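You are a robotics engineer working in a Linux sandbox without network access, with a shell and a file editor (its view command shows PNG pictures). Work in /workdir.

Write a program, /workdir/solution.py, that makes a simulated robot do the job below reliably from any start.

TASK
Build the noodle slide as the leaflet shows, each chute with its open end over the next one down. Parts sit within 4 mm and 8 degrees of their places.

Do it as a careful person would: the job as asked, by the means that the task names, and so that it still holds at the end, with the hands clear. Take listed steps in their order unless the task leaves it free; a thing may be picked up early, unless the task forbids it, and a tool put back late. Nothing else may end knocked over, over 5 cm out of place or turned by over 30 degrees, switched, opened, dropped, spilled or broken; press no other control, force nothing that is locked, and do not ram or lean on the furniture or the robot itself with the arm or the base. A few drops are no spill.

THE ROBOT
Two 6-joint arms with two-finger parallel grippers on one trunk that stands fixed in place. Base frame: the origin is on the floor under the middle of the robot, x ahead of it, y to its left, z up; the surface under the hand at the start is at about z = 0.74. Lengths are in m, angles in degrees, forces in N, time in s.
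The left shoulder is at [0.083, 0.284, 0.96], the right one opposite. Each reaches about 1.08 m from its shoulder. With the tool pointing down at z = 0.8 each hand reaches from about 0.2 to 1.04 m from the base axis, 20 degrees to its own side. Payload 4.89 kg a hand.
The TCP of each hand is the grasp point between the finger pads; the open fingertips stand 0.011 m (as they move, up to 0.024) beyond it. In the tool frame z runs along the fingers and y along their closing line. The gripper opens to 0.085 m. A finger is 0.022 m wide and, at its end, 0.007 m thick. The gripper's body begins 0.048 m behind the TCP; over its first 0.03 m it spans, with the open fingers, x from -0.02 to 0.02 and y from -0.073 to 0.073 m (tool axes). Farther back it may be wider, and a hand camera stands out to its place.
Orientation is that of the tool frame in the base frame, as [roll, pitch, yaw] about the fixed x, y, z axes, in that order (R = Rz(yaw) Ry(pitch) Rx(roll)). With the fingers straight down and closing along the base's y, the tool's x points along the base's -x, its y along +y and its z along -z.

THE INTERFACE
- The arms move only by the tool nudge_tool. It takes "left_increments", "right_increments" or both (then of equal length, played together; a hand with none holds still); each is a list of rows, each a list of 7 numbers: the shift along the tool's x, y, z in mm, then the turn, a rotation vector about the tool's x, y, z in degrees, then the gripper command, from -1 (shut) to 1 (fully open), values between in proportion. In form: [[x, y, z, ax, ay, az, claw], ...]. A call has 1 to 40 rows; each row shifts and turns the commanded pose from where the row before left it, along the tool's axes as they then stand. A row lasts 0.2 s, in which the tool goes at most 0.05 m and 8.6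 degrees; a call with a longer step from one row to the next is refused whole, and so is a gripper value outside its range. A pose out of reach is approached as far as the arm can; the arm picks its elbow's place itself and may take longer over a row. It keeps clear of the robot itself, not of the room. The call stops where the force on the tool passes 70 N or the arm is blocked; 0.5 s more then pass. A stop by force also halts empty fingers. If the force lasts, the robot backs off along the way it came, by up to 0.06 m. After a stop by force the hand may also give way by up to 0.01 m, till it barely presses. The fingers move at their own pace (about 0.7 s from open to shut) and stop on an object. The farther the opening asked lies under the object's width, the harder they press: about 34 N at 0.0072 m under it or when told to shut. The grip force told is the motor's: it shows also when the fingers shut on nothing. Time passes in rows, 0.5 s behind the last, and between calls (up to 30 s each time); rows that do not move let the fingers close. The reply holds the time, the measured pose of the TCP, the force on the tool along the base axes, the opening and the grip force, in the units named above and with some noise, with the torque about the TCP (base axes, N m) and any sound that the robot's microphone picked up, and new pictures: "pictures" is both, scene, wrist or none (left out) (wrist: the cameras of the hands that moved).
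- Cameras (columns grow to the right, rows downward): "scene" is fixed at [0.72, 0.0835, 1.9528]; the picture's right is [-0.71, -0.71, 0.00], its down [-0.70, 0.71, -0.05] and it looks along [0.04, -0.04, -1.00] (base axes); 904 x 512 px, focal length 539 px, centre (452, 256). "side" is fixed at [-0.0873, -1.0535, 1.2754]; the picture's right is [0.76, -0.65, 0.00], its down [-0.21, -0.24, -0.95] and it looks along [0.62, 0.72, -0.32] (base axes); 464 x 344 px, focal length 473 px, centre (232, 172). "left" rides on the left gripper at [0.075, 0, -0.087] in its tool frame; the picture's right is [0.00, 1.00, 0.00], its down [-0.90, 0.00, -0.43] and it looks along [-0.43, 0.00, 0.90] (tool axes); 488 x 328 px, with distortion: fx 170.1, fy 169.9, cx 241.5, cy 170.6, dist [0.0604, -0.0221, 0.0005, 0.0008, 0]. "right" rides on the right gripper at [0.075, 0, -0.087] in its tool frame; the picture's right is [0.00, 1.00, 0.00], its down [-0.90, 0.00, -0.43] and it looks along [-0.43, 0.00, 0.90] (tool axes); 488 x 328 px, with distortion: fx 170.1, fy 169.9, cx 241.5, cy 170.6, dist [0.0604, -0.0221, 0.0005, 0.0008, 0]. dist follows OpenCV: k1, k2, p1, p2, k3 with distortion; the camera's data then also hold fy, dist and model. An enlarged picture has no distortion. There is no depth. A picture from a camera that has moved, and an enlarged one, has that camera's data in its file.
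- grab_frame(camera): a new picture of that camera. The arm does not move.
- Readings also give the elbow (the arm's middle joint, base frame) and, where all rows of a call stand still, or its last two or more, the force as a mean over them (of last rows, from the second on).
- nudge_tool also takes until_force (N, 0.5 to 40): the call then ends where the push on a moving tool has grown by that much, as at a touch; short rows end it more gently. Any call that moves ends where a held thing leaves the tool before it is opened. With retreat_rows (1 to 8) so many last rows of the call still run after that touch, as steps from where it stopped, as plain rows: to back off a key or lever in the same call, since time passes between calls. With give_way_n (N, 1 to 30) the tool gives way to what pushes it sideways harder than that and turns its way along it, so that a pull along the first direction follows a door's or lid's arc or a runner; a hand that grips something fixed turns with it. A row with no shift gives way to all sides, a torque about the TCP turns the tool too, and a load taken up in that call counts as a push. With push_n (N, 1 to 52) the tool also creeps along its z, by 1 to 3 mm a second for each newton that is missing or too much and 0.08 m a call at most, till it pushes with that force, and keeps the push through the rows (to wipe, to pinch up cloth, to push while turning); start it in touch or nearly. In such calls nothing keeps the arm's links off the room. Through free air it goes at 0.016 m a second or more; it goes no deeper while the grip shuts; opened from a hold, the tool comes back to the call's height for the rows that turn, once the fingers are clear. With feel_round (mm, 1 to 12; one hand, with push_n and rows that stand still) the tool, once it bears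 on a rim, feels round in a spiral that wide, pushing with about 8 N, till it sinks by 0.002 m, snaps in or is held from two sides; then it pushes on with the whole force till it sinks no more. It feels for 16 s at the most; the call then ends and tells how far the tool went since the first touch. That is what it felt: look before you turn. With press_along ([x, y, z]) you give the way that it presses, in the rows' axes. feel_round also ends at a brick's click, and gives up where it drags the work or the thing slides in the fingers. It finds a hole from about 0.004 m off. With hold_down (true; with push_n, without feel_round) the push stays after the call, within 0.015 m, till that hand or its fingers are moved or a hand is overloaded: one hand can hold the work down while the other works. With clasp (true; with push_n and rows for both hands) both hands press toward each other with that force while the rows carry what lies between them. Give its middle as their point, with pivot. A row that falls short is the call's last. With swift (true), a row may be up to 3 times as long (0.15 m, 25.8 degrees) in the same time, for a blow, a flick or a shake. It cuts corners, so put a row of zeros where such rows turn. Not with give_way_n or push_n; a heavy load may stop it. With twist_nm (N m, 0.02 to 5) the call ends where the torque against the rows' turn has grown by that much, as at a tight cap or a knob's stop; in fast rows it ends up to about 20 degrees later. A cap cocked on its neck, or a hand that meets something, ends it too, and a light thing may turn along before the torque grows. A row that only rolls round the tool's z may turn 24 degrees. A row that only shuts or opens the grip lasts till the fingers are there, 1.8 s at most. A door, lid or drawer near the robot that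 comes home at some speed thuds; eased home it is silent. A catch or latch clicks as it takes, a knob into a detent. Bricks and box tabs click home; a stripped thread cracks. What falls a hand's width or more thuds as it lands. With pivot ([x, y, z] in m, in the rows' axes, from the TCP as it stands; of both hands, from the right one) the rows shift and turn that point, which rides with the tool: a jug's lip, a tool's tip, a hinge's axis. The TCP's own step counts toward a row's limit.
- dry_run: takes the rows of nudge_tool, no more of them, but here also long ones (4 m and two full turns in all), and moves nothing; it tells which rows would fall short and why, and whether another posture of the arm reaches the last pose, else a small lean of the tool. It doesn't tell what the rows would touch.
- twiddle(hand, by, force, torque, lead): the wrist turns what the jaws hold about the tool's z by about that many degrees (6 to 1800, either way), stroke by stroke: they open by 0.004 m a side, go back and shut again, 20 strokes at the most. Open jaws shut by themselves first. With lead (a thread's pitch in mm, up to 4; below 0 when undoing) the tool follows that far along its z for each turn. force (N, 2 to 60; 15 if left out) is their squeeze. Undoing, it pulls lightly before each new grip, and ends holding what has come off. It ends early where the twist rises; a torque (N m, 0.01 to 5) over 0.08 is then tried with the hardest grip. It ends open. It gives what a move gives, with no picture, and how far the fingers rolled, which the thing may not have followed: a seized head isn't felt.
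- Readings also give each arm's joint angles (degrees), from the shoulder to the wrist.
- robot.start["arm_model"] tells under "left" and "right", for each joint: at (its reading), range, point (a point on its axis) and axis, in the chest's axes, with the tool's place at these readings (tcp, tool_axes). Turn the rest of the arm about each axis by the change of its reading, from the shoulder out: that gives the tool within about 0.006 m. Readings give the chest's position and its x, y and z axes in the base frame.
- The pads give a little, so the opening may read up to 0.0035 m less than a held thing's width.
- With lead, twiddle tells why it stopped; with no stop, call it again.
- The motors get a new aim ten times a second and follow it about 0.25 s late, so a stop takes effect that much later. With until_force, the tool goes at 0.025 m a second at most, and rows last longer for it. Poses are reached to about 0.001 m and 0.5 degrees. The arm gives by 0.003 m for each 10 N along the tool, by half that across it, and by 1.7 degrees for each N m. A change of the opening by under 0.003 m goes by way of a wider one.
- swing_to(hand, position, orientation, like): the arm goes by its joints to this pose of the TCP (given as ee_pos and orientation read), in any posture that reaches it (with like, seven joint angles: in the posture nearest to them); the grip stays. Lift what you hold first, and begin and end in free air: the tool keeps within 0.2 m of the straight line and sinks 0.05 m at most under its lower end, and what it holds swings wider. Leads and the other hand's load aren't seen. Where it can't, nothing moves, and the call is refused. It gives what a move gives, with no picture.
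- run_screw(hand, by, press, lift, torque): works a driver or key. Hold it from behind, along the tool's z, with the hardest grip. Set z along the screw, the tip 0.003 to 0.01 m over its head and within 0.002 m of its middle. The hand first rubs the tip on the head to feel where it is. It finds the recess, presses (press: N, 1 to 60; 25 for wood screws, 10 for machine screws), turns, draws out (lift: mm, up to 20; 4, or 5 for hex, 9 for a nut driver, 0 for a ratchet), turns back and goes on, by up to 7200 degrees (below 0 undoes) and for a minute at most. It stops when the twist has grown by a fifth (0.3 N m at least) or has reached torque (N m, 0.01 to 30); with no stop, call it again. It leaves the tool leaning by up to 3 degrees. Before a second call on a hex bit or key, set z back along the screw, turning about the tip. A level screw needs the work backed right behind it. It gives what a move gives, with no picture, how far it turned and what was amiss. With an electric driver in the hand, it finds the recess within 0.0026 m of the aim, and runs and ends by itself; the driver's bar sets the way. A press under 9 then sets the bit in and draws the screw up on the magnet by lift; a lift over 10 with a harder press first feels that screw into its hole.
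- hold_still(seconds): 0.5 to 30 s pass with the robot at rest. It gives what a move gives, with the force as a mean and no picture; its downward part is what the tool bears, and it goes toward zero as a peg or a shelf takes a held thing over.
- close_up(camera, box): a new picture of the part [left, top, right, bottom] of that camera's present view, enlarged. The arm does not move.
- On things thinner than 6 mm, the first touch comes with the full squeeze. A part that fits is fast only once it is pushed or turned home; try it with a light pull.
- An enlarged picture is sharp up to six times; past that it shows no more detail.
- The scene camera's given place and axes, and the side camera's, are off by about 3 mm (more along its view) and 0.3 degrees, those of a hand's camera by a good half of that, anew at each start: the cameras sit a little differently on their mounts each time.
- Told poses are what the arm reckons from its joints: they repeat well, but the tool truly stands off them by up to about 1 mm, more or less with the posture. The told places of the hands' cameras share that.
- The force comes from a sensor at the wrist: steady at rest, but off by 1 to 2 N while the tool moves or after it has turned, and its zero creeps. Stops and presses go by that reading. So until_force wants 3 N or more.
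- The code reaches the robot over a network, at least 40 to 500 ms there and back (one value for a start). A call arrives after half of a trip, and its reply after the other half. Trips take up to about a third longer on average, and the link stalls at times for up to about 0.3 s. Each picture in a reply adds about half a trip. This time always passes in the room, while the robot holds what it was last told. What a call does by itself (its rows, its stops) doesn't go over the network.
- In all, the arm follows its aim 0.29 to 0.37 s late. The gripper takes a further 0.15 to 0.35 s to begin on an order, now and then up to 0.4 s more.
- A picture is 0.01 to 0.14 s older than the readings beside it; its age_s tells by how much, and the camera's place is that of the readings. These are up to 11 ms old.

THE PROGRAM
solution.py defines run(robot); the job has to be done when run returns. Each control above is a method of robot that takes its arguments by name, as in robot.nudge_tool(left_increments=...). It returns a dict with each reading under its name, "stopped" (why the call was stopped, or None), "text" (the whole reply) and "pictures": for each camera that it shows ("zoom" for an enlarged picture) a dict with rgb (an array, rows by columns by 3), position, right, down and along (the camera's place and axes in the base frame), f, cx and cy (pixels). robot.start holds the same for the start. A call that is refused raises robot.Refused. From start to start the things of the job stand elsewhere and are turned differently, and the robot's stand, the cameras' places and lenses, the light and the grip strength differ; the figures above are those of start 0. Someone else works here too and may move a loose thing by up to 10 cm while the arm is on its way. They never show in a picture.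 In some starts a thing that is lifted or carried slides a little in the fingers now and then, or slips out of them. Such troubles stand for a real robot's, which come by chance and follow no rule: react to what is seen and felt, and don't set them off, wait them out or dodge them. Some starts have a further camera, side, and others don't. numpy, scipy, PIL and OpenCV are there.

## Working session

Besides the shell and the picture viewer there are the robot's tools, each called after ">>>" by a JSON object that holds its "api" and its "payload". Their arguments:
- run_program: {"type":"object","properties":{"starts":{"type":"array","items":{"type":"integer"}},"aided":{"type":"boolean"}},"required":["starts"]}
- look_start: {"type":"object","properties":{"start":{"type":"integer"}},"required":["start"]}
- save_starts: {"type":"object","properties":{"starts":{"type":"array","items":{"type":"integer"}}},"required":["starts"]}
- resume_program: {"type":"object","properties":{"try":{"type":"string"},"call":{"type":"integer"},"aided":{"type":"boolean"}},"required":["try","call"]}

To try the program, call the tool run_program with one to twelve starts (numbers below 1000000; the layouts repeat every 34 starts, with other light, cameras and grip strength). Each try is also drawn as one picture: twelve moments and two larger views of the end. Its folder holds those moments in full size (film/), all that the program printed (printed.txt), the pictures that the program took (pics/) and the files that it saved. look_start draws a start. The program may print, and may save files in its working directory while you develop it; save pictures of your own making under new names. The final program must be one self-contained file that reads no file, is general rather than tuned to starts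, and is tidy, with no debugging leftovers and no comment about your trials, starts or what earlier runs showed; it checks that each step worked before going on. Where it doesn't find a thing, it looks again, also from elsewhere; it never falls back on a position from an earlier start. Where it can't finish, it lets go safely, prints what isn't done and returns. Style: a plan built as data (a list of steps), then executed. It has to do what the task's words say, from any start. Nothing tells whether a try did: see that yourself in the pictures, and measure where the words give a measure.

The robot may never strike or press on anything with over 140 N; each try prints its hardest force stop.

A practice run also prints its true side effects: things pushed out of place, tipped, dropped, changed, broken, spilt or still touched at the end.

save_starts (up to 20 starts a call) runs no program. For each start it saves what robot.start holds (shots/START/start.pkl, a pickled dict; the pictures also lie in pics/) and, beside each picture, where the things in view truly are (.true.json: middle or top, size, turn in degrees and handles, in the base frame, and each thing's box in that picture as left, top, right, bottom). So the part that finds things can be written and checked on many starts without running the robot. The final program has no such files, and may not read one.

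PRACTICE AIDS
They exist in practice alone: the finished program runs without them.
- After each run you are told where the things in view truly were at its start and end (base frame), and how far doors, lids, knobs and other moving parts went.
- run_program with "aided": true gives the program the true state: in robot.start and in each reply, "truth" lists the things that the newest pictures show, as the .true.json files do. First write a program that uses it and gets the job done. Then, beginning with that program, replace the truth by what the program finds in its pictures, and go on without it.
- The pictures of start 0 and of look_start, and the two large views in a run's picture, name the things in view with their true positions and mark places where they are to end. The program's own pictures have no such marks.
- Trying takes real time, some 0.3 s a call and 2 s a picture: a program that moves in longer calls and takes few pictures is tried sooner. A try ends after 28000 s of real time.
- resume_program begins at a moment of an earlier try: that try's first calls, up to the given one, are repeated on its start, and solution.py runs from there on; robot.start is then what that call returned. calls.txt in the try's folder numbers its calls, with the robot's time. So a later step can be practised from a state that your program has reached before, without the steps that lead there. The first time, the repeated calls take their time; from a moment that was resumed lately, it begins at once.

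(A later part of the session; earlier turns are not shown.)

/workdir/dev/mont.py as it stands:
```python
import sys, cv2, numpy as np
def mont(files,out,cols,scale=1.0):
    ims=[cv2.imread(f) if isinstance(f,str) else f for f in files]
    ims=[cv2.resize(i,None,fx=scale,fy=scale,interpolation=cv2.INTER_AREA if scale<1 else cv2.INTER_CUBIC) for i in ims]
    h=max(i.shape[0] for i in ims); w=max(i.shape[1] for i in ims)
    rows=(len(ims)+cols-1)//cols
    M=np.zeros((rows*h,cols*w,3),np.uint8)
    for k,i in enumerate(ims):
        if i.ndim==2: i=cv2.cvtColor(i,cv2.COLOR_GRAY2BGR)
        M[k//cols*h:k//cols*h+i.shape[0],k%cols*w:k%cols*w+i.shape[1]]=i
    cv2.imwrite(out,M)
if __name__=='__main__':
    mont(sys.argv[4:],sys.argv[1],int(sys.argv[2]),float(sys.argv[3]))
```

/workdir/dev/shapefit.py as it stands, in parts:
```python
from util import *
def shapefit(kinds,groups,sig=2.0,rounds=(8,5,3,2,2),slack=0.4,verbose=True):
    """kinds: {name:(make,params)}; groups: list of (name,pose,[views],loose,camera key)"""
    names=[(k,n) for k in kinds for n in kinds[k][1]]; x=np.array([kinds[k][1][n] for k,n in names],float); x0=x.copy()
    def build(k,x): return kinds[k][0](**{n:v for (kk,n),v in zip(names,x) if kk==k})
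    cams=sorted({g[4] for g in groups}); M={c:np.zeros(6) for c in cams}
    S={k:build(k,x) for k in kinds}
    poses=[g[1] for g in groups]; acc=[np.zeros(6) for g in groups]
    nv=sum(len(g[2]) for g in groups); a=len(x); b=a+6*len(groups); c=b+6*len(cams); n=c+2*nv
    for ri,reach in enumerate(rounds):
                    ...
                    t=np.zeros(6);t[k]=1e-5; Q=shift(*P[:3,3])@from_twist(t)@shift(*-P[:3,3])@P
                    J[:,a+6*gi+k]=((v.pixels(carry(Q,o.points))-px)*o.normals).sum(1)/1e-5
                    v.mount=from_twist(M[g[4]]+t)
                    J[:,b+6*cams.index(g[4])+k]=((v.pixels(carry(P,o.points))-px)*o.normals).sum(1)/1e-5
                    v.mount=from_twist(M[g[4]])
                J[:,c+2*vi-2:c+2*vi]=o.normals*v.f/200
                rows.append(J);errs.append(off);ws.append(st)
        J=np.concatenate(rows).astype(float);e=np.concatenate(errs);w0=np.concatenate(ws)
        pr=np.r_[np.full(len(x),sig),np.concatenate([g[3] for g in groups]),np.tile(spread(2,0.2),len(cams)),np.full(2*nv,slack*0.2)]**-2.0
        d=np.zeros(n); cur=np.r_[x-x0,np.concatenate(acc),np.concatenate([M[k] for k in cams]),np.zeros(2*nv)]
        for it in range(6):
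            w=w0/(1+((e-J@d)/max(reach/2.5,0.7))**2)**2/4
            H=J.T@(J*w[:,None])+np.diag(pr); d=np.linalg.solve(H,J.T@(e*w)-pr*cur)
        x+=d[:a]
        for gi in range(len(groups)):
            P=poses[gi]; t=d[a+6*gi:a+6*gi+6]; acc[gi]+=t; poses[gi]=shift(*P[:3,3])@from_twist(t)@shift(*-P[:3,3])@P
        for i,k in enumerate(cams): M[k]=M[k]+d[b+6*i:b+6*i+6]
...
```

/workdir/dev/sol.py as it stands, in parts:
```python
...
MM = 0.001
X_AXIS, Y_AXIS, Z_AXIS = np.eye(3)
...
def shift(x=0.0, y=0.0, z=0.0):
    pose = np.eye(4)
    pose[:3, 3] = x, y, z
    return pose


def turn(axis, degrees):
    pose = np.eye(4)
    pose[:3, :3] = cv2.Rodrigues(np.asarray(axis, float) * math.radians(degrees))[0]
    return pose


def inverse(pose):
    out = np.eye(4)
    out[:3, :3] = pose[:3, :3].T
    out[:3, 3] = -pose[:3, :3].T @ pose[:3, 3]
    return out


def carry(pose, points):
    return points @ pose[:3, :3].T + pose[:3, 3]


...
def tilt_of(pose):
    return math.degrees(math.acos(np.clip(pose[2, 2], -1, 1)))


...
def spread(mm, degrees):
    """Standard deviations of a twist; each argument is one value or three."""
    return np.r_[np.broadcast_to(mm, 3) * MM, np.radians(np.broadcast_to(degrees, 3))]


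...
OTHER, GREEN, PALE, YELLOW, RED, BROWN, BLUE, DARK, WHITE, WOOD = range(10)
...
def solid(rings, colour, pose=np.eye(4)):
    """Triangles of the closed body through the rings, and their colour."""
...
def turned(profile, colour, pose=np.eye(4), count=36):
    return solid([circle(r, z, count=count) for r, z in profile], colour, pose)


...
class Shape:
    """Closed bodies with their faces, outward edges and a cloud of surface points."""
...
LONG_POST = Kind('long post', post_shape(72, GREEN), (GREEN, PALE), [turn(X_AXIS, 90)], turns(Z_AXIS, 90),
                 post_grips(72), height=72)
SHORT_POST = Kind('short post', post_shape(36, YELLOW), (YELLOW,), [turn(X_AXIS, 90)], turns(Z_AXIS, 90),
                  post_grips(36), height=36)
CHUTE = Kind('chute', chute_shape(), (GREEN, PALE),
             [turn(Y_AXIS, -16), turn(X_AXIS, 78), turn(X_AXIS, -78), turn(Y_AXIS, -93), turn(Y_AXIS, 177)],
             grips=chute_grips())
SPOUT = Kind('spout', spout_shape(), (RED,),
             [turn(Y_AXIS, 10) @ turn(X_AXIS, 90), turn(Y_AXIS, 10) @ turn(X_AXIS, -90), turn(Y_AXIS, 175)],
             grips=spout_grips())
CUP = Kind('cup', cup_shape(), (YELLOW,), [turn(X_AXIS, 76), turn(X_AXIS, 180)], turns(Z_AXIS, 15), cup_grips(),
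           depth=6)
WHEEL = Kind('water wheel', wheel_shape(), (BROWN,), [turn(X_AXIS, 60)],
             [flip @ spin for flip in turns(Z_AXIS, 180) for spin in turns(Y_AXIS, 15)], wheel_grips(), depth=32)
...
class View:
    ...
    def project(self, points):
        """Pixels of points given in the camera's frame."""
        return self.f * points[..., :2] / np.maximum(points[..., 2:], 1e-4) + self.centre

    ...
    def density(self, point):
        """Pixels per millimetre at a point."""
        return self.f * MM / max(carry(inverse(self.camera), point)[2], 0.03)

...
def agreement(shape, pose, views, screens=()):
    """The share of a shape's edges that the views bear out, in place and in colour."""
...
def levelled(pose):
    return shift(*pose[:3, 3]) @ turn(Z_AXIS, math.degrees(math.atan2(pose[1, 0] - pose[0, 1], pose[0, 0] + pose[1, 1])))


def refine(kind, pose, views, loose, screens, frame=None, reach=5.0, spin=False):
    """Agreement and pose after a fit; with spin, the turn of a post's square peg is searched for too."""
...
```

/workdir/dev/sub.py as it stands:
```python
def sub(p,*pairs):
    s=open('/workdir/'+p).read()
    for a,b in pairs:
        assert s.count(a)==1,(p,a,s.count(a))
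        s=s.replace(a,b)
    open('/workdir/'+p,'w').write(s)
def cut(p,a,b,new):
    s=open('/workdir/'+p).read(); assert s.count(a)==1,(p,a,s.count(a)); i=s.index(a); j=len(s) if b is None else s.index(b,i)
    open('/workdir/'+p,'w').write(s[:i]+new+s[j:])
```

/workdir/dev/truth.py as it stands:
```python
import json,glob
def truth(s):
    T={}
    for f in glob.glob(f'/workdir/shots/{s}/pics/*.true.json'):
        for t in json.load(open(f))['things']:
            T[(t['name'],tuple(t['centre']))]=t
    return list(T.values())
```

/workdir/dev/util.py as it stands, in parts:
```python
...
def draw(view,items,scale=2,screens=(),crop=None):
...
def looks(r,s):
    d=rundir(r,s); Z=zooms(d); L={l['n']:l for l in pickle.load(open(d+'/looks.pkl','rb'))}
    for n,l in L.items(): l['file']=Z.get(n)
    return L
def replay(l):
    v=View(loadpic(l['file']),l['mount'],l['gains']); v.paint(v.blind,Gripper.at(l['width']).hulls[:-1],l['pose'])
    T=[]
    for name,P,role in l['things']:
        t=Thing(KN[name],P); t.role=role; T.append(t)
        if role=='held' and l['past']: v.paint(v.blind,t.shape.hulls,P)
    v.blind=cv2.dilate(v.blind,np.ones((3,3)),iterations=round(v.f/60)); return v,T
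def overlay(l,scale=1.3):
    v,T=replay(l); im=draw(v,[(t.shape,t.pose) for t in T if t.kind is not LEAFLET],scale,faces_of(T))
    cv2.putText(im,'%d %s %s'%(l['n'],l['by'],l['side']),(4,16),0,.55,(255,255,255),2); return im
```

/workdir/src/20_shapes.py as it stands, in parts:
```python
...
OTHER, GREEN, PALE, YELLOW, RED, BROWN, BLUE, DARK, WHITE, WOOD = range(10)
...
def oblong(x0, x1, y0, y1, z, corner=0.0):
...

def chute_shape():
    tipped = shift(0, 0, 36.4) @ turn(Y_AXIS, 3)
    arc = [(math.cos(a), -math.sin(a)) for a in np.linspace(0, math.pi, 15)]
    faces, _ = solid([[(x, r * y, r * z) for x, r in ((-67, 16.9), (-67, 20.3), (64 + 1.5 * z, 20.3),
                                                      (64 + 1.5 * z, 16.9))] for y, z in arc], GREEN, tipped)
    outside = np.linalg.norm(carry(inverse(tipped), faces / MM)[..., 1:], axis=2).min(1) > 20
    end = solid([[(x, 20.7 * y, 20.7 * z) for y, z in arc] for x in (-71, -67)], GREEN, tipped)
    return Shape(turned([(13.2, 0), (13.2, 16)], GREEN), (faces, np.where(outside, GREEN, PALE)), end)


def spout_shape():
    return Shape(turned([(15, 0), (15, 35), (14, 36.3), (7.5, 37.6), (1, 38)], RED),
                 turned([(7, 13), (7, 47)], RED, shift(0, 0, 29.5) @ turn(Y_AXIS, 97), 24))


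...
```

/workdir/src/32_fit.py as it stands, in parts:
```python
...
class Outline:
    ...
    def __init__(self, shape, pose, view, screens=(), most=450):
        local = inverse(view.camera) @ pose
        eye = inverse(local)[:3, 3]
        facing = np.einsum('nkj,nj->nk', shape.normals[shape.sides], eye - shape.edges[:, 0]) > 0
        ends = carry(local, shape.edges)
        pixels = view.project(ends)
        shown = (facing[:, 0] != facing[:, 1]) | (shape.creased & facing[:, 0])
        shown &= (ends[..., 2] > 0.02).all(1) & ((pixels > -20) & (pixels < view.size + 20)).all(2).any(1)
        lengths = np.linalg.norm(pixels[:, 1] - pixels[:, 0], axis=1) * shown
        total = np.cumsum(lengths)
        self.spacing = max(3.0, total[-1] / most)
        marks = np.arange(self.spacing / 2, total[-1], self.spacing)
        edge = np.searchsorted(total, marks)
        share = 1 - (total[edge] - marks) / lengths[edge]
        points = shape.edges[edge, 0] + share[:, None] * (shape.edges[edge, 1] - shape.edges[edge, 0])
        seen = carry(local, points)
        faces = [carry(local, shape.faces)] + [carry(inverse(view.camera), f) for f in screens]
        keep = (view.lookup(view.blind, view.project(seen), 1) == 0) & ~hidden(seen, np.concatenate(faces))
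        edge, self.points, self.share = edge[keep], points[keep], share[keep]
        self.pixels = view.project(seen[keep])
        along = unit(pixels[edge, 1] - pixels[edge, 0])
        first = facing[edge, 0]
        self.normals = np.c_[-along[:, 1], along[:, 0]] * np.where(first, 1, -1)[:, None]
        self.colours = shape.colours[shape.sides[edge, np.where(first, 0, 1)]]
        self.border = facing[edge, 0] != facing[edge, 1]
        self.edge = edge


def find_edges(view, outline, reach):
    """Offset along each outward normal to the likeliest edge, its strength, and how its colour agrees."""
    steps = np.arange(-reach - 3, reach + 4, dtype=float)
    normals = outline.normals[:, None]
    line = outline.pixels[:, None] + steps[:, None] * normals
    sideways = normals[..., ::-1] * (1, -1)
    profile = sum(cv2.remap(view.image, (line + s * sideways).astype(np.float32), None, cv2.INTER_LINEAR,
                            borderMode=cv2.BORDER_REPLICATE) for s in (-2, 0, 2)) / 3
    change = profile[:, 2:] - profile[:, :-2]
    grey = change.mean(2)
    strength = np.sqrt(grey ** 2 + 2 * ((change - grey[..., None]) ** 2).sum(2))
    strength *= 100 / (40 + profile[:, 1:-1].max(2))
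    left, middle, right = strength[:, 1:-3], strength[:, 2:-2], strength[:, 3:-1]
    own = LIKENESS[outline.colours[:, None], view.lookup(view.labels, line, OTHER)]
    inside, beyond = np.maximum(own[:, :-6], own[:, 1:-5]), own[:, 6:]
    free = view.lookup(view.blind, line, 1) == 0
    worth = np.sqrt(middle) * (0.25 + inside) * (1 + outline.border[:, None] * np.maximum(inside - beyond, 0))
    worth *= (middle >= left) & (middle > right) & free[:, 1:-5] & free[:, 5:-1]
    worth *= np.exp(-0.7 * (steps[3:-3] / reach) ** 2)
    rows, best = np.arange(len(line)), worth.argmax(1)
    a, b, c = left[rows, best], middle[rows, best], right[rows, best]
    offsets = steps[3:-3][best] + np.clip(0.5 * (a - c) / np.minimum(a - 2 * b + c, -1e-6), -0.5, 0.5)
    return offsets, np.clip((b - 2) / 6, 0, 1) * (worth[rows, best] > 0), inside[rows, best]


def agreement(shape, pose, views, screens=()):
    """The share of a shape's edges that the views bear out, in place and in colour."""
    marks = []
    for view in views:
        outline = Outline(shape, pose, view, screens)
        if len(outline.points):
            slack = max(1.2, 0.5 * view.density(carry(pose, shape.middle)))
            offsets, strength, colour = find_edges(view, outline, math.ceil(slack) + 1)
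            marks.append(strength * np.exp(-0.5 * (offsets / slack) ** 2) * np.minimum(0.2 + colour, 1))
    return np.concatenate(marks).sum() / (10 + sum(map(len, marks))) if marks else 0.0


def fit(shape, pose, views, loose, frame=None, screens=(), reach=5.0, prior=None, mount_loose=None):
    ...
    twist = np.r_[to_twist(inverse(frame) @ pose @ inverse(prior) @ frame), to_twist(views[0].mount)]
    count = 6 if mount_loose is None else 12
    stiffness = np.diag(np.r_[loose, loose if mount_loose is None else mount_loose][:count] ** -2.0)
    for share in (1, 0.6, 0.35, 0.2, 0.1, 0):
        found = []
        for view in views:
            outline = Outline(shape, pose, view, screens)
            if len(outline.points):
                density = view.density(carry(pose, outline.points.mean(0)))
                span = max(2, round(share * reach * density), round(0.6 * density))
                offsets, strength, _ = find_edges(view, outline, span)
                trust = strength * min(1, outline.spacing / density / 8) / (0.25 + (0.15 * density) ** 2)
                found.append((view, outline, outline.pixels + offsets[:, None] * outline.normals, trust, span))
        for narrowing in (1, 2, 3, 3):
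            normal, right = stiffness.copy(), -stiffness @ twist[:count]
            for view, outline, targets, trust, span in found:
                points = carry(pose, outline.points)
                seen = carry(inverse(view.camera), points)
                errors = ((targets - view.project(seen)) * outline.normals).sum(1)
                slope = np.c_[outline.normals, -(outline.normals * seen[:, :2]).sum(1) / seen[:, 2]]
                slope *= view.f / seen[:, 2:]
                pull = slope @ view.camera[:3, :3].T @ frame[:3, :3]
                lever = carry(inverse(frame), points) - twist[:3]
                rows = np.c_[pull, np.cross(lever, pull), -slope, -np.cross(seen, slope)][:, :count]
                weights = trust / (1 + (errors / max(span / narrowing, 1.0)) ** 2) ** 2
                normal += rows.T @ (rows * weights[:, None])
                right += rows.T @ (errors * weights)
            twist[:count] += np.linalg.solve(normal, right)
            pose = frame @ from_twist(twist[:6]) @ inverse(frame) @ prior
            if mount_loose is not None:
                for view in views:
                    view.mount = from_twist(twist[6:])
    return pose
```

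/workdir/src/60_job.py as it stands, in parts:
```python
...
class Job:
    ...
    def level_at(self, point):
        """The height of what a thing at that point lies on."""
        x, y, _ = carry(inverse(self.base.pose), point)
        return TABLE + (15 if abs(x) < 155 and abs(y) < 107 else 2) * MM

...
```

View /workdir/dev/o.png

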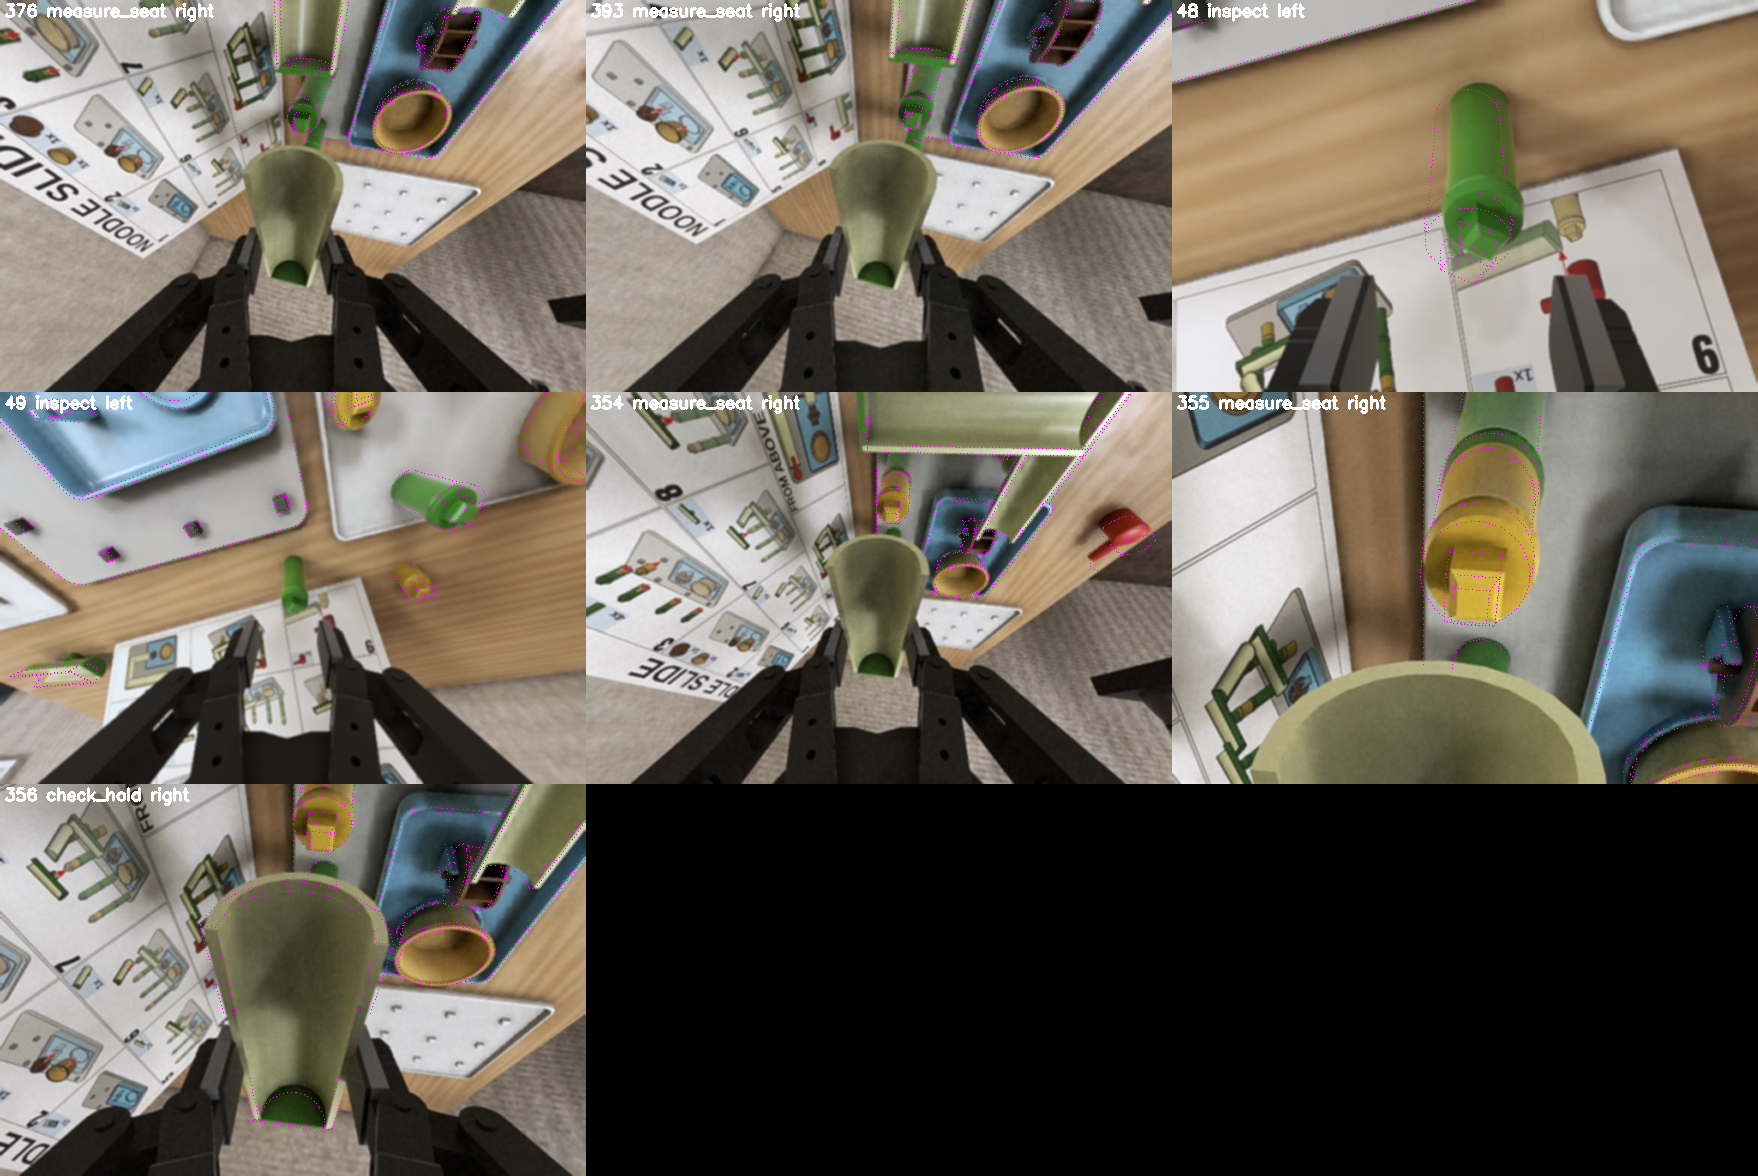

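```bash
cd /workdir; grep -h -A0 -e ' hold .*w\(39\|40\)' runs/012_*/log.txt | cut -c1-170; cat > dev/t.py <<'E'
from util import *
L=looks(12,0); l=L[356]; v,T=replay(l); p=[t for t in T if t.role=='held'][0]
frame=l['pose']@shift(0,0,.012)
q,P=refine(CHUTE,p.pose,[v],spread((5,1,5),(4,8,6)),(),frame,6)
ims=[draw(v,[(p.shape,p.pose)],2)[:,250:750],draw(v,[(p.shape,P)],2)[:,250:750]]
l=L[350]; v,T=replay(l); ims.append(overlay(l,2)[:,200:800])
mont(ims,'dev/o.png',3,1); print(sorted(L)[-16:])
E
python3 dev/t.py 2>&1 | tail -3
```

```text
 312   576   hold [0.67, 0.68] False w39.6 [-0.4 0.2 0.9 | -0.2 1.1 0.1] loose [-0.6 -0.3 1.1 | -2.0 1.4 0.1] ERR [-0.8  0.7 -1.1] y0.3 t1.5/0
--
 334   616   hold [0.67, 0.66] False w40.0 [0.1 0.3 0.3 | 0.3 -0.3 0.1] loose [0.2 0.5 0.3 | 0.8 -0.3 -0.0] ERR [-2.5 -0.6  1. ] y-0.1 t0.3/0
--
 356   653   hold [0.52, 0.59] False w40.0 [2.5 -0.6 -0.6 | -2.1 -0.7 0.6] loose [2.5 -0.6 -0.6 | -2.1 -0.7 0.6] ERR [-1.1 -4.4  0.5] y0.2 t2.6/1
--
 315   662   hold [0.67, 0.67] False w39.9 [0.3 0.5 0.7 | 0.2 0.3 -0.5] loose [0.2 0.6 0.7 | 0.4 0.3 -0.5] ERR [ 0.  -1.1 -0. ] y0.2 t0.1/1
--
 326   679   hold [0.64, 0.64] False w39.9 [0.2 0.5 0.7 | 0.2 0.3 -0.5] loose [0.2 0.6 0.7 | 0.3 0.3 -0.5] ERR [-0.4 -1.2  0. ] y0.2 t0.2/1
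--
 337   696   hold [0.64, 0.63] False w39.9 [0.2 0.5 0.7 | 0.2 0.3 -0.6] loose [0.2 0.6 0.7 | 0.3 0.3 -0.6] ERR [-0.1 -1.3  0.4] y0.3 t0.4/1
--
 377   782   hold [0.7, 0.71] False w39.9 [0.6 0.5 1.6 | -0.1 1.8 -0.2] loose [1.2 0.3 3.1 | 1.0 3.7 -0.0] ERR [-0.5 -0.1 -1.4] y0.4 t1.4/0
--
 400   833   hold [0.77, 0.77] False w39.9 [0.4 0.6 0.5 | -0.1 0.8 -0.7] loose [0.3 0.6 0.8 | -0.6 1.1 -0.8] ERR [-0.5  1.2 -0.6] y0.4 t0.8/0
--
 423   882   hold [0.71, 0.68] False w39.9 [0.3 0.6 0.8 | 0.3 1.5 -0.1] loose [0.3 0.3 0.9 | -1.1 1.6 -0.1] ERR [ 0.1  1.7 -1.6] y0.7 t1.8/0
--
 329   641   hold [0.65, 0.65] False w39.5 [0.7 0.5 1.7 | -0.3 1.2 -0.1] loose [0.6 0.1 1.9 | -2.0 1.3 -0.1] ERR [-0.1  1.7 -0.7] y0.4 t1.6/1
--
 351   682   hold [0.74, 0.69] False w40.1 [-0.4 0.7 0.2 | 0.2 0.5 0.0] loose [-0.9 0.3 1.2 | -1.6 1.8 -0.0] ERR [-1.5  0.7  0.3] y0.2 t0.2/0
--
 373   721   hold [0.64, 0.64] False w40.1 [0.7 0.4 0.1 | 0.2 0.2 0.0] loose [0.7 0.4 0.1 | 0.1 0.2 0.0] ERR [-0.5 -1.4  1. ] y-0.0 t0.1/1
    l=L[350]; v,T=replay(l); ims.append(overlay(l,2)[:,200:800])
      ~^^^^^
KeyError: 350
```

```bash
cd /workdir; sed -i 's/L\[350\]/L[349]/' dev/t.py; python3 dev/t.py; sed -n '/ 31[0-9] /,/ 34[0-9] /p' runs/012_start1/log.txt | head -16 | cut -c1-170
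```

```text
[321, 323, 327, 332, 333, 334, 343, 345, 349, 354, 355, 356, 365, 367, 371, 376]
 311   653   took w39.9 [0.8 0.0 0.8 | 0.2 0.0 -0.3]
 314   662   seat [0.84, 0.84, 0.8] base (872.8 -81.3 739.8 y95.3 t0.0) [77.2 -32.2 50.0 | 0.0 -0.0 0.1]
 315   662   hold [0.67, 0.67] False w39.9 [0.3 0.5 0.7 | 0.2 0.3 -0.5] loose [0.2 0.6 0.7 | 0.4 0.3 -0.5] ERR [ 0.  -1.1 -0. ] y0.2 t0.1/1
 321   674   lower short 10.4 off [0.3 -0.3 10.4 | 0.3 0.0 -0.2] F [0.3, -1.1, 1.4]
 325   679   seat [0.81, 0.81, 0.79] base (872.8 -81.1 739.8 y95.3 t0.0) [77.2 -32.0 50.0 | 0.0 -0.0 0.0]
 326   679   hold [0.64, 0.64] False w39.9 [0.2 0.5 0.7 | 0.2 0.3 -0.5] loose [0.2 0.6 0.7 | 0.3 0.3 -0.5] ERR [-0.4 -1.2  0. ] y0.2 t0.2/1
 332   691   lower short 10.1 off [0.8 -0.4 10.1 | -0.2 -0.3 0.0] F [-0.1, -1.0, 0.6]
 336   696   seat [0.8, 0.8, 0.78] base (873.0 -81.3 740.0 y95.3 t0.0) [77.2 -32.1 50.0 | -0.0 0.0 0.0]
 337   696   hold [0.64, 0.63] False w39.9 [0.2 0.5 0.7 | 0.2 0.3 -0.6] loose [0.2 0.6 0.7 | 0.3 0.3 -0.6] ERR [-0.1 -1.3  0.4] y0.3 t0.4/1
 343   708   lower short 10.4 off [0.7 -0.1 10.4 | -0.1 0.4 -0.0] F [-0.6, -0.8, 1.0]
```

View /workdir/dev/o.png

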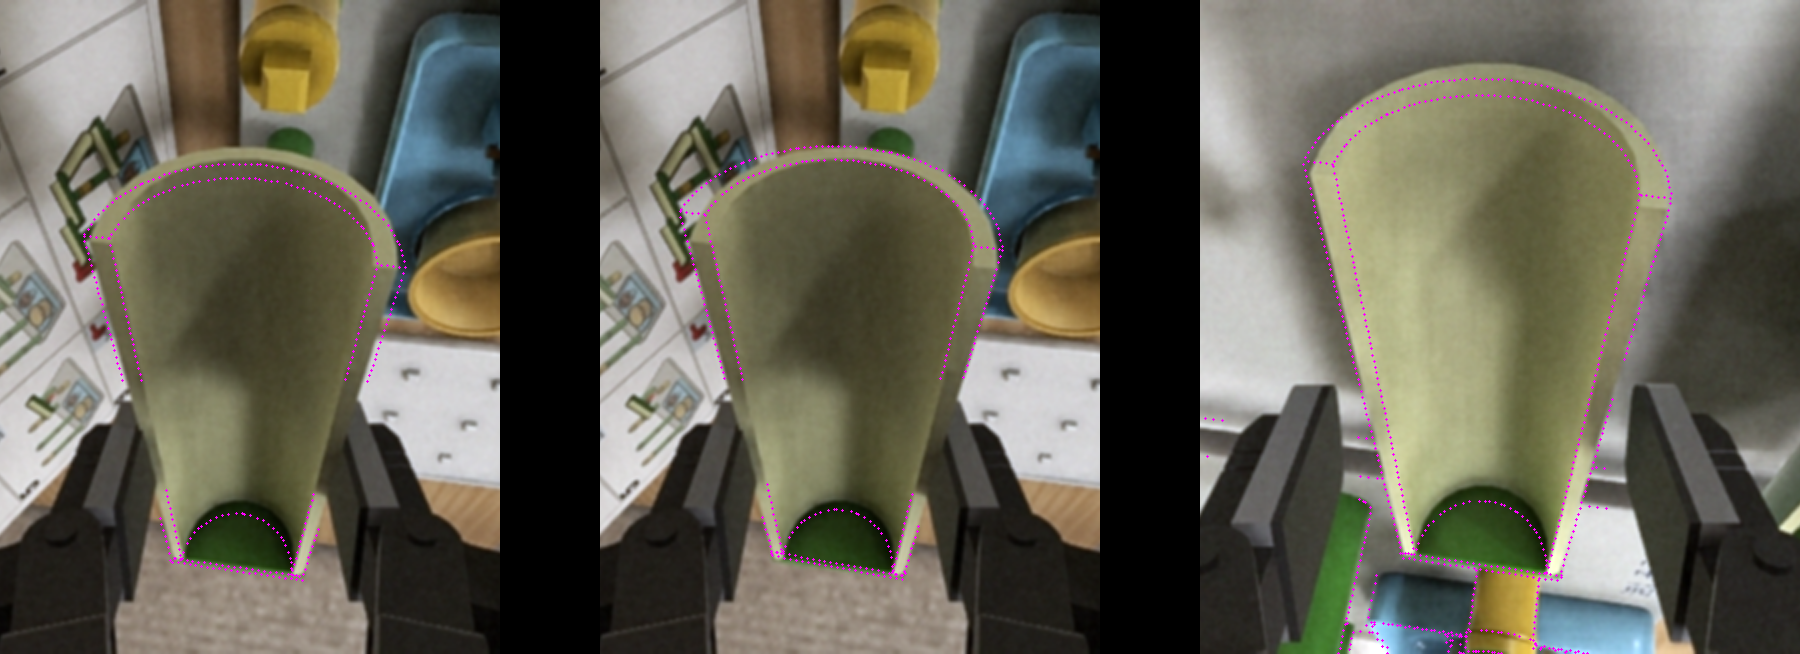

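```bash
cd /workdir; sed -i 's/slack=0.4,verbose=True)/slack=0.4,verbose=True,ms=2)/; s/np.tile(spread(2,0.2),len(cams))/np.tile(spread(ms,ms\/10),len(cams))/' dev/shapefit.py; cat > dev/d12.py <<'E'
from shapefit import *
def groups_of(kind,runs):
    G=[]
    for r,s in runs:
        L=looks(r,s); ks=sorted(L)
        for i,n in enumerate(ks):
            l=L[n]
            if l['by'] not in('take','confirm'): continue
            v,T=replay(l); tcp=l['pose'][:3,3]
            c=[t for t in T if t.role=='loose']; t=min(c,key=lambda t:np.linalg.norm(t.middle-carry(l['pose'],np.array([0,0,.075 if l['by']=='confirm' else 0]))))
            if t.kind is not kind or tilt_of(t.pose)>3: continue
            vs=[v]
            if l['by']=='take' and L[ks[i-1]]['by']=='inspect': vs.append(replay(L[ks[i-1]])[0])
            for v in vs: v.told=v.camera; v.mount=np.eye(4)
            P=levelled(t.pose)
            if l['by']=='take': P[2,3]=.744 if P[2,3]>.7425 else .740
            G.append((kind.name,P,vs,spread((3,3,.7),(.3,.3,3)),f'{r}{s}{l["side"]}'))
    return G
E
cat > dev/t.py <<'E'
from d12 import *
def mk(zc,tip,ri,ro,x0,x1,sl,over,re,x2,oe,rs):
    tipped = shift(0, 0, zc) @ turn(Y_AXIS, tip)
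    arc = lambda o:[(math.cos(a), -math.sin(a)) for a in np.linspace(-math.radians(o), math.pi+math.radians(o), 15)]
    faces, _ = solid([[(x, r * y, r * z) for x, r in ((x0, ri), (x0, ro), (x1 + sl * z, ro),(x1 + sl * z, ri))] for y, z in arc(over)], GREEN, tipped)
    outside = np.linalg.norm(carry(inverse(tipped), faces / MM)[..., 1:], axis=2).min(1) > ro-.3
    end = solid([[(x, re * y, re * z) for y, z in arc(oe)] for x in (x2, x0)], GREEN, tipped)
    return Shape(turned([(rs, 0), (rs, 16)], GREEN), (faces, np.where(outside, GREEN, PALE)), end,spacing=.02)
G=groups_of(CHUTE,[(12,0),(12,1),(12,7)])
for over,zc in ((0.1,36.4),(10,34)):
  out,M=shapefit({'chute':(mk,dict(zc=zc,tip=3,ri=17,ro=20.3,x0=-67,x1=64,sl=0,over=over,re=20.7,x2=-71,oe=over,rs=13.2))},G,sig=5,rounds=(8,8,6,5,4,3,2,2),verbose=False,ms=.3)
  print(np.mean([agreement(S,P,[v]) for v,S,P in out]))
mont([draw(v,[(S,P)],2,crop=460) for v,S,P in out[::3][:12]],'dev/o.png',4,1)
E
python3 dev/t.py; python3 -c "
import sys;sys.path.insert(0,'dev')
from truth import truth
print({t['name']:t['size'] for t in truth(0)})"
```

```text
chute zc=34.15(0.28) tip=2.92(0.08) ri=17.00(0.03) ro=20.34(0.03) x0=-68.29(0.45) x1=61.24(0.39) sl=-0.29(0.08) over=7.02(0.30) re=20.71(0.11) x2=-72.48(0.45) oe=8.94(0.17) rs=13.20(5.00)
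0.7759429102235212
chute zc=33.67(0.27) tip=3.09(0.08) ri=17.18(0.03) ro=20.53(0.03) x0=-67.22(0.23) x1=62.81(0.26) sl=-0.06(0.07) over=11.41(0.23) re=20.75(0.09) x2=-71.36(0.22) oe=9.88(1.58) rs=12.82(0.99)
0.7573206257415951
{'noodle slide base': [0.31, 0.214, 0.05], 'short post': [0.026, 0.026, 0.048], 'chute': [0.135, 0.041, 0.041], 'long post': [0.026, 0.026, 0.084], 'spout': [0.063, 0.03, 0.038], 'water wheel': [0.044, 0.048, 0.044]}
```

View /workdir/dev/o.png

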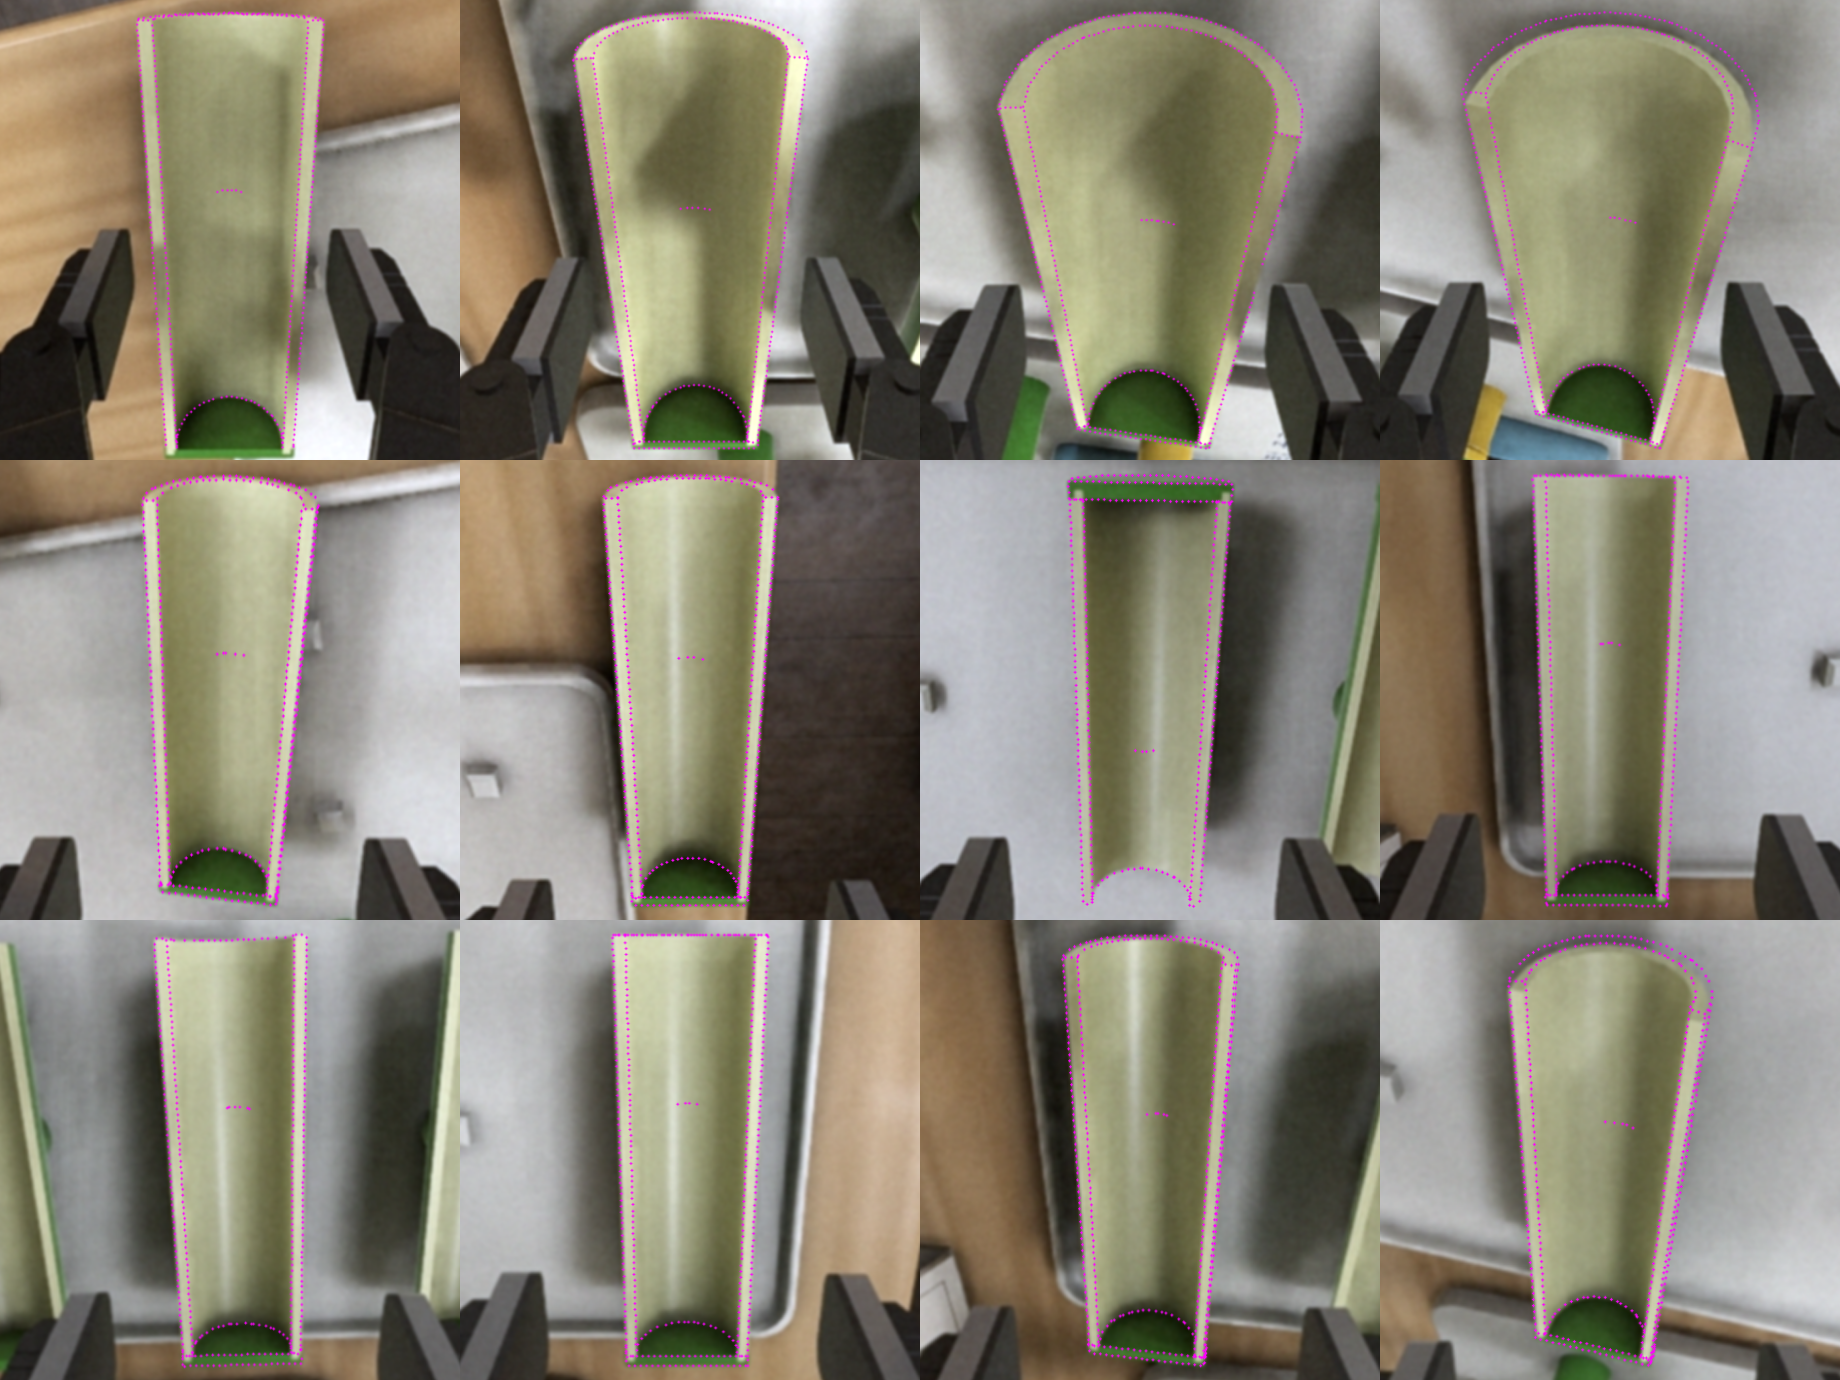

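```bash
cd /workdir; python3 - <<'E'
import sys; sys.path.insert(0,'dev')
from sub import *
cut('src/20_shapes.py','def chute_shape','def spout_shape','''def chute_shape():
    tipped = shift(0, 0, 34.3) @ turn(Y_AXIS, 3)
    arc = [(math.cos(a), -math.sin(a)) for a in np.radians(np.linspace(-7.3, 187.3, 15))]
    section = ((-66.6, 17), (-66.6, 20.4), (63.1, 20.4), (63.1, 17))
    faces, _ = solid([[(x, r * y, r * z) for x, r in section] for y, z in arc], GREEN, tipped)
    outside = np.linalg.norm(carry(inverse(tipped), faces / MM)[..., 1:], axis=2).min(1) > 20
    end = solid([[(x, 20.7 * y, 20.7 * z) for y, z in arc] for x in (-70.8, -66.6)], GREEN, tipped)
    return Shape(turned([(13.2, 0), (13.2, 15)], GREEN), (faces, np.where(outside, GREEN, PALE)), end)


''')
sub('src/32_fit.py',("""        self.pixels = view.project(seen[keep])
""","""        self.pixels, self.density = view.project(seen[keep]), view.f * MM / seen[keep, 2]
"""),
("""            slack = max(1.2, 0.5 * view.density(carry(pose, shape.middle)))
            offsets, strength, colour = find_edges(view, outline, math.ceil(slack) + 1)
""","""            slack = np.maximum(1.2, 0.5 * outline.density)
            offsets, strength, colour = find_edges(view, outline, np.ceil(slack) + 1)
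"""),
("""    steps = np.arange(-reach - 3, reach + 4, dtype=float)
""","""    reach = np.reshape(reach, (-1, 1))
    steps = np.arange(-reach.max() - 3, reach.max() + 4, dtype=float)
"""),
("    worth *= np.exp(-0.7 * (steps[3:-3] / reach) ** 2)\n","    worth *= np.exp(-0.7 * (steps[3:-3] / reach) ** 2) * (np.abs(steps[3:-3]) <= reach)\n"),
("""                density = view.density(carry(pose, outline.points.mean(0)))
                span = max(2, round(share * reach * density), round(0.6 * density))
""","""                density = outline.density
                span = np.maximum(2, np.rint(max(share * reach, 0.6) * density))
"""),
("strength * min(1, outline.spacing / density / 8)","strength * np.minimum(1, outline.spacing / density / 8)"),
("max(span / narrowing, 1.0)","np.maximum(span / narrowing, 1.0)"))
sub('src/60_job.py',("x, y, _ = carry(inverse(self.base.pose), point)","x, y, _ = carry(inverse(self.base.pose), point) / MM"))
E
cat > dev/t.py <<'E'
from d12 import *
R=[(12,0),(12,1),(12,3),(12,7)]
def mk(zc,tip,ri,ro,x0,x1,over,re,x2,oe):
    tipped = shift(0, 0, zc) @ turn(Y_AXIS, tip)
    arc = lambda o:[(math.cos(a), -math.sin(a)) for a in np.linspace(-math.radians(o), math.pi+math.radians(o), 15)]
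    faces, _ = solid([[(x, r * y, r * z) for x, r in ((x0, ri), (x0, ro), (x1, ro),(x1 , ri))] for y, z in arc(over)], GREEN, tipped)
    outside = np.linalg.norm(carry(inverse(tipped), faces / MM)[..., 1:], axis=2).min(1) > ro-.3
    end = solid([[(x, re * y, re * z) for y, z in arc(oe)] for x in (x2, x0)], GREEN, tipped)
    return Shape(turned([(13.2, 0), (13.2, 15)], GREEN), (faces, np.where(outside, GREEN, PALE)), end,spacing=.02)
def pre(kind):
    G=groups_of(kind,R); H=[]
    for g in G:
        q,P=refine(kind,g[1],g[2],spread((3,3,1),(.2,.2,3)),(),reach=3); H.append((g[0],P,*g[2:]))
    print(kind.name,'q',np.round(np.percentile([agreement(kind.shape,g[1],g[2]) for g in H],[0,25,50,100]),2)); return H
kw=dict(sig=3,rounds=(4,4,3,3,2,2),verbose=False,ms=.3)
out,M=shapefit({'chute':(mk,dict(zc=34.3,tip=3,ri=17,ro=20.4,x0=-66.6,x1=63.1,over=7.3,re=20.7,x2=-70.8,oe=7.3))},pre(CHUTE),**kw)
ims=[draw(v,[(S,P)],2,crop=380) for v,S,P in out[::7][:5]]
def post(H,col):
    def f(r,a,rn,b,rt,c,top,h0,h1,z1,z2):
        return Shape(turned([(r,0),(r,H-a),(rn,H-b),(rt,H-c),(rt,H+top)],col),solid([oblong(-h,h,-h,h,H+z) for h,z in ((h0,top),(h0,z1),(h1,z2))],col),spacing=.02)
    return f
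pp=dict(r=12.7,a=8,rn=13.7,b=7,rt=13,c=6,top=0,h0=6,h1=4.1,z1=9.8,z2=12)
for k,H,c in ((LONG_POST,72,GREEN),(SHORT_POST,36,YELLOW)):
    out,M=shapefit({k.name:(post(H,c),pp)},pre(k)[:20],**kw); ims+=[draw(v,[(S,P)],2,crop=380) for v,S,P in out[::4][:4]]
for k in (WHEEL,SPOUT,CUP):
    G=pre(k); ims+=[draw(v,[(k.shape,g[1])],2,crop=380) for g in G for v in g[2]][:3 if k is not CUP else 1]
mont(ims,'dev/o.png',5,1)
E
python3 dev/t.py
```

```text
chute q [0.67 0.72 0.8  0.91]
chute zc=33.88(0.27) tip=2.74(0.07) ri=17.07(0.03) ro=20.40(0.03) x0=-66.65(0.47) x1=63.17(0.44) over=7.53(0.20) re=20.80(0.09) x2=-70.83(0.47) oe=9.41(0.16)
long post q [0.6  0.7  0.74 0.85]
long post r=12.37(0.03) a=7.59(0.39) rn=13.65(0.03) b=6.65(0.15) rt=12.95(0.02) c=6.00(3.00) top=0.40(0.14) h0=6.01(0.02) h1=3.98(0.03) z1=10.32(0.15) z2=12.35(0.14)
short post q [0.64 0.71 0.74 0.85]
short post r=12.75(0.02) a=7.63(0.50) rn=13.77(0.03) b=6.89(0.08) rt=13.01(0.02) c=6.00(3.00) top=0.15(0.08) h0=6.03(0.01) h1=4.02(0.02) z1=10.06(0.08) z2=12.13(0.08)
water wheel q [0.25 0.27 0.5  0.83]
spout q [0.64 0.66 0.68 0.73]
cup q [0.65 0.68 0.69 0.7 ]
```

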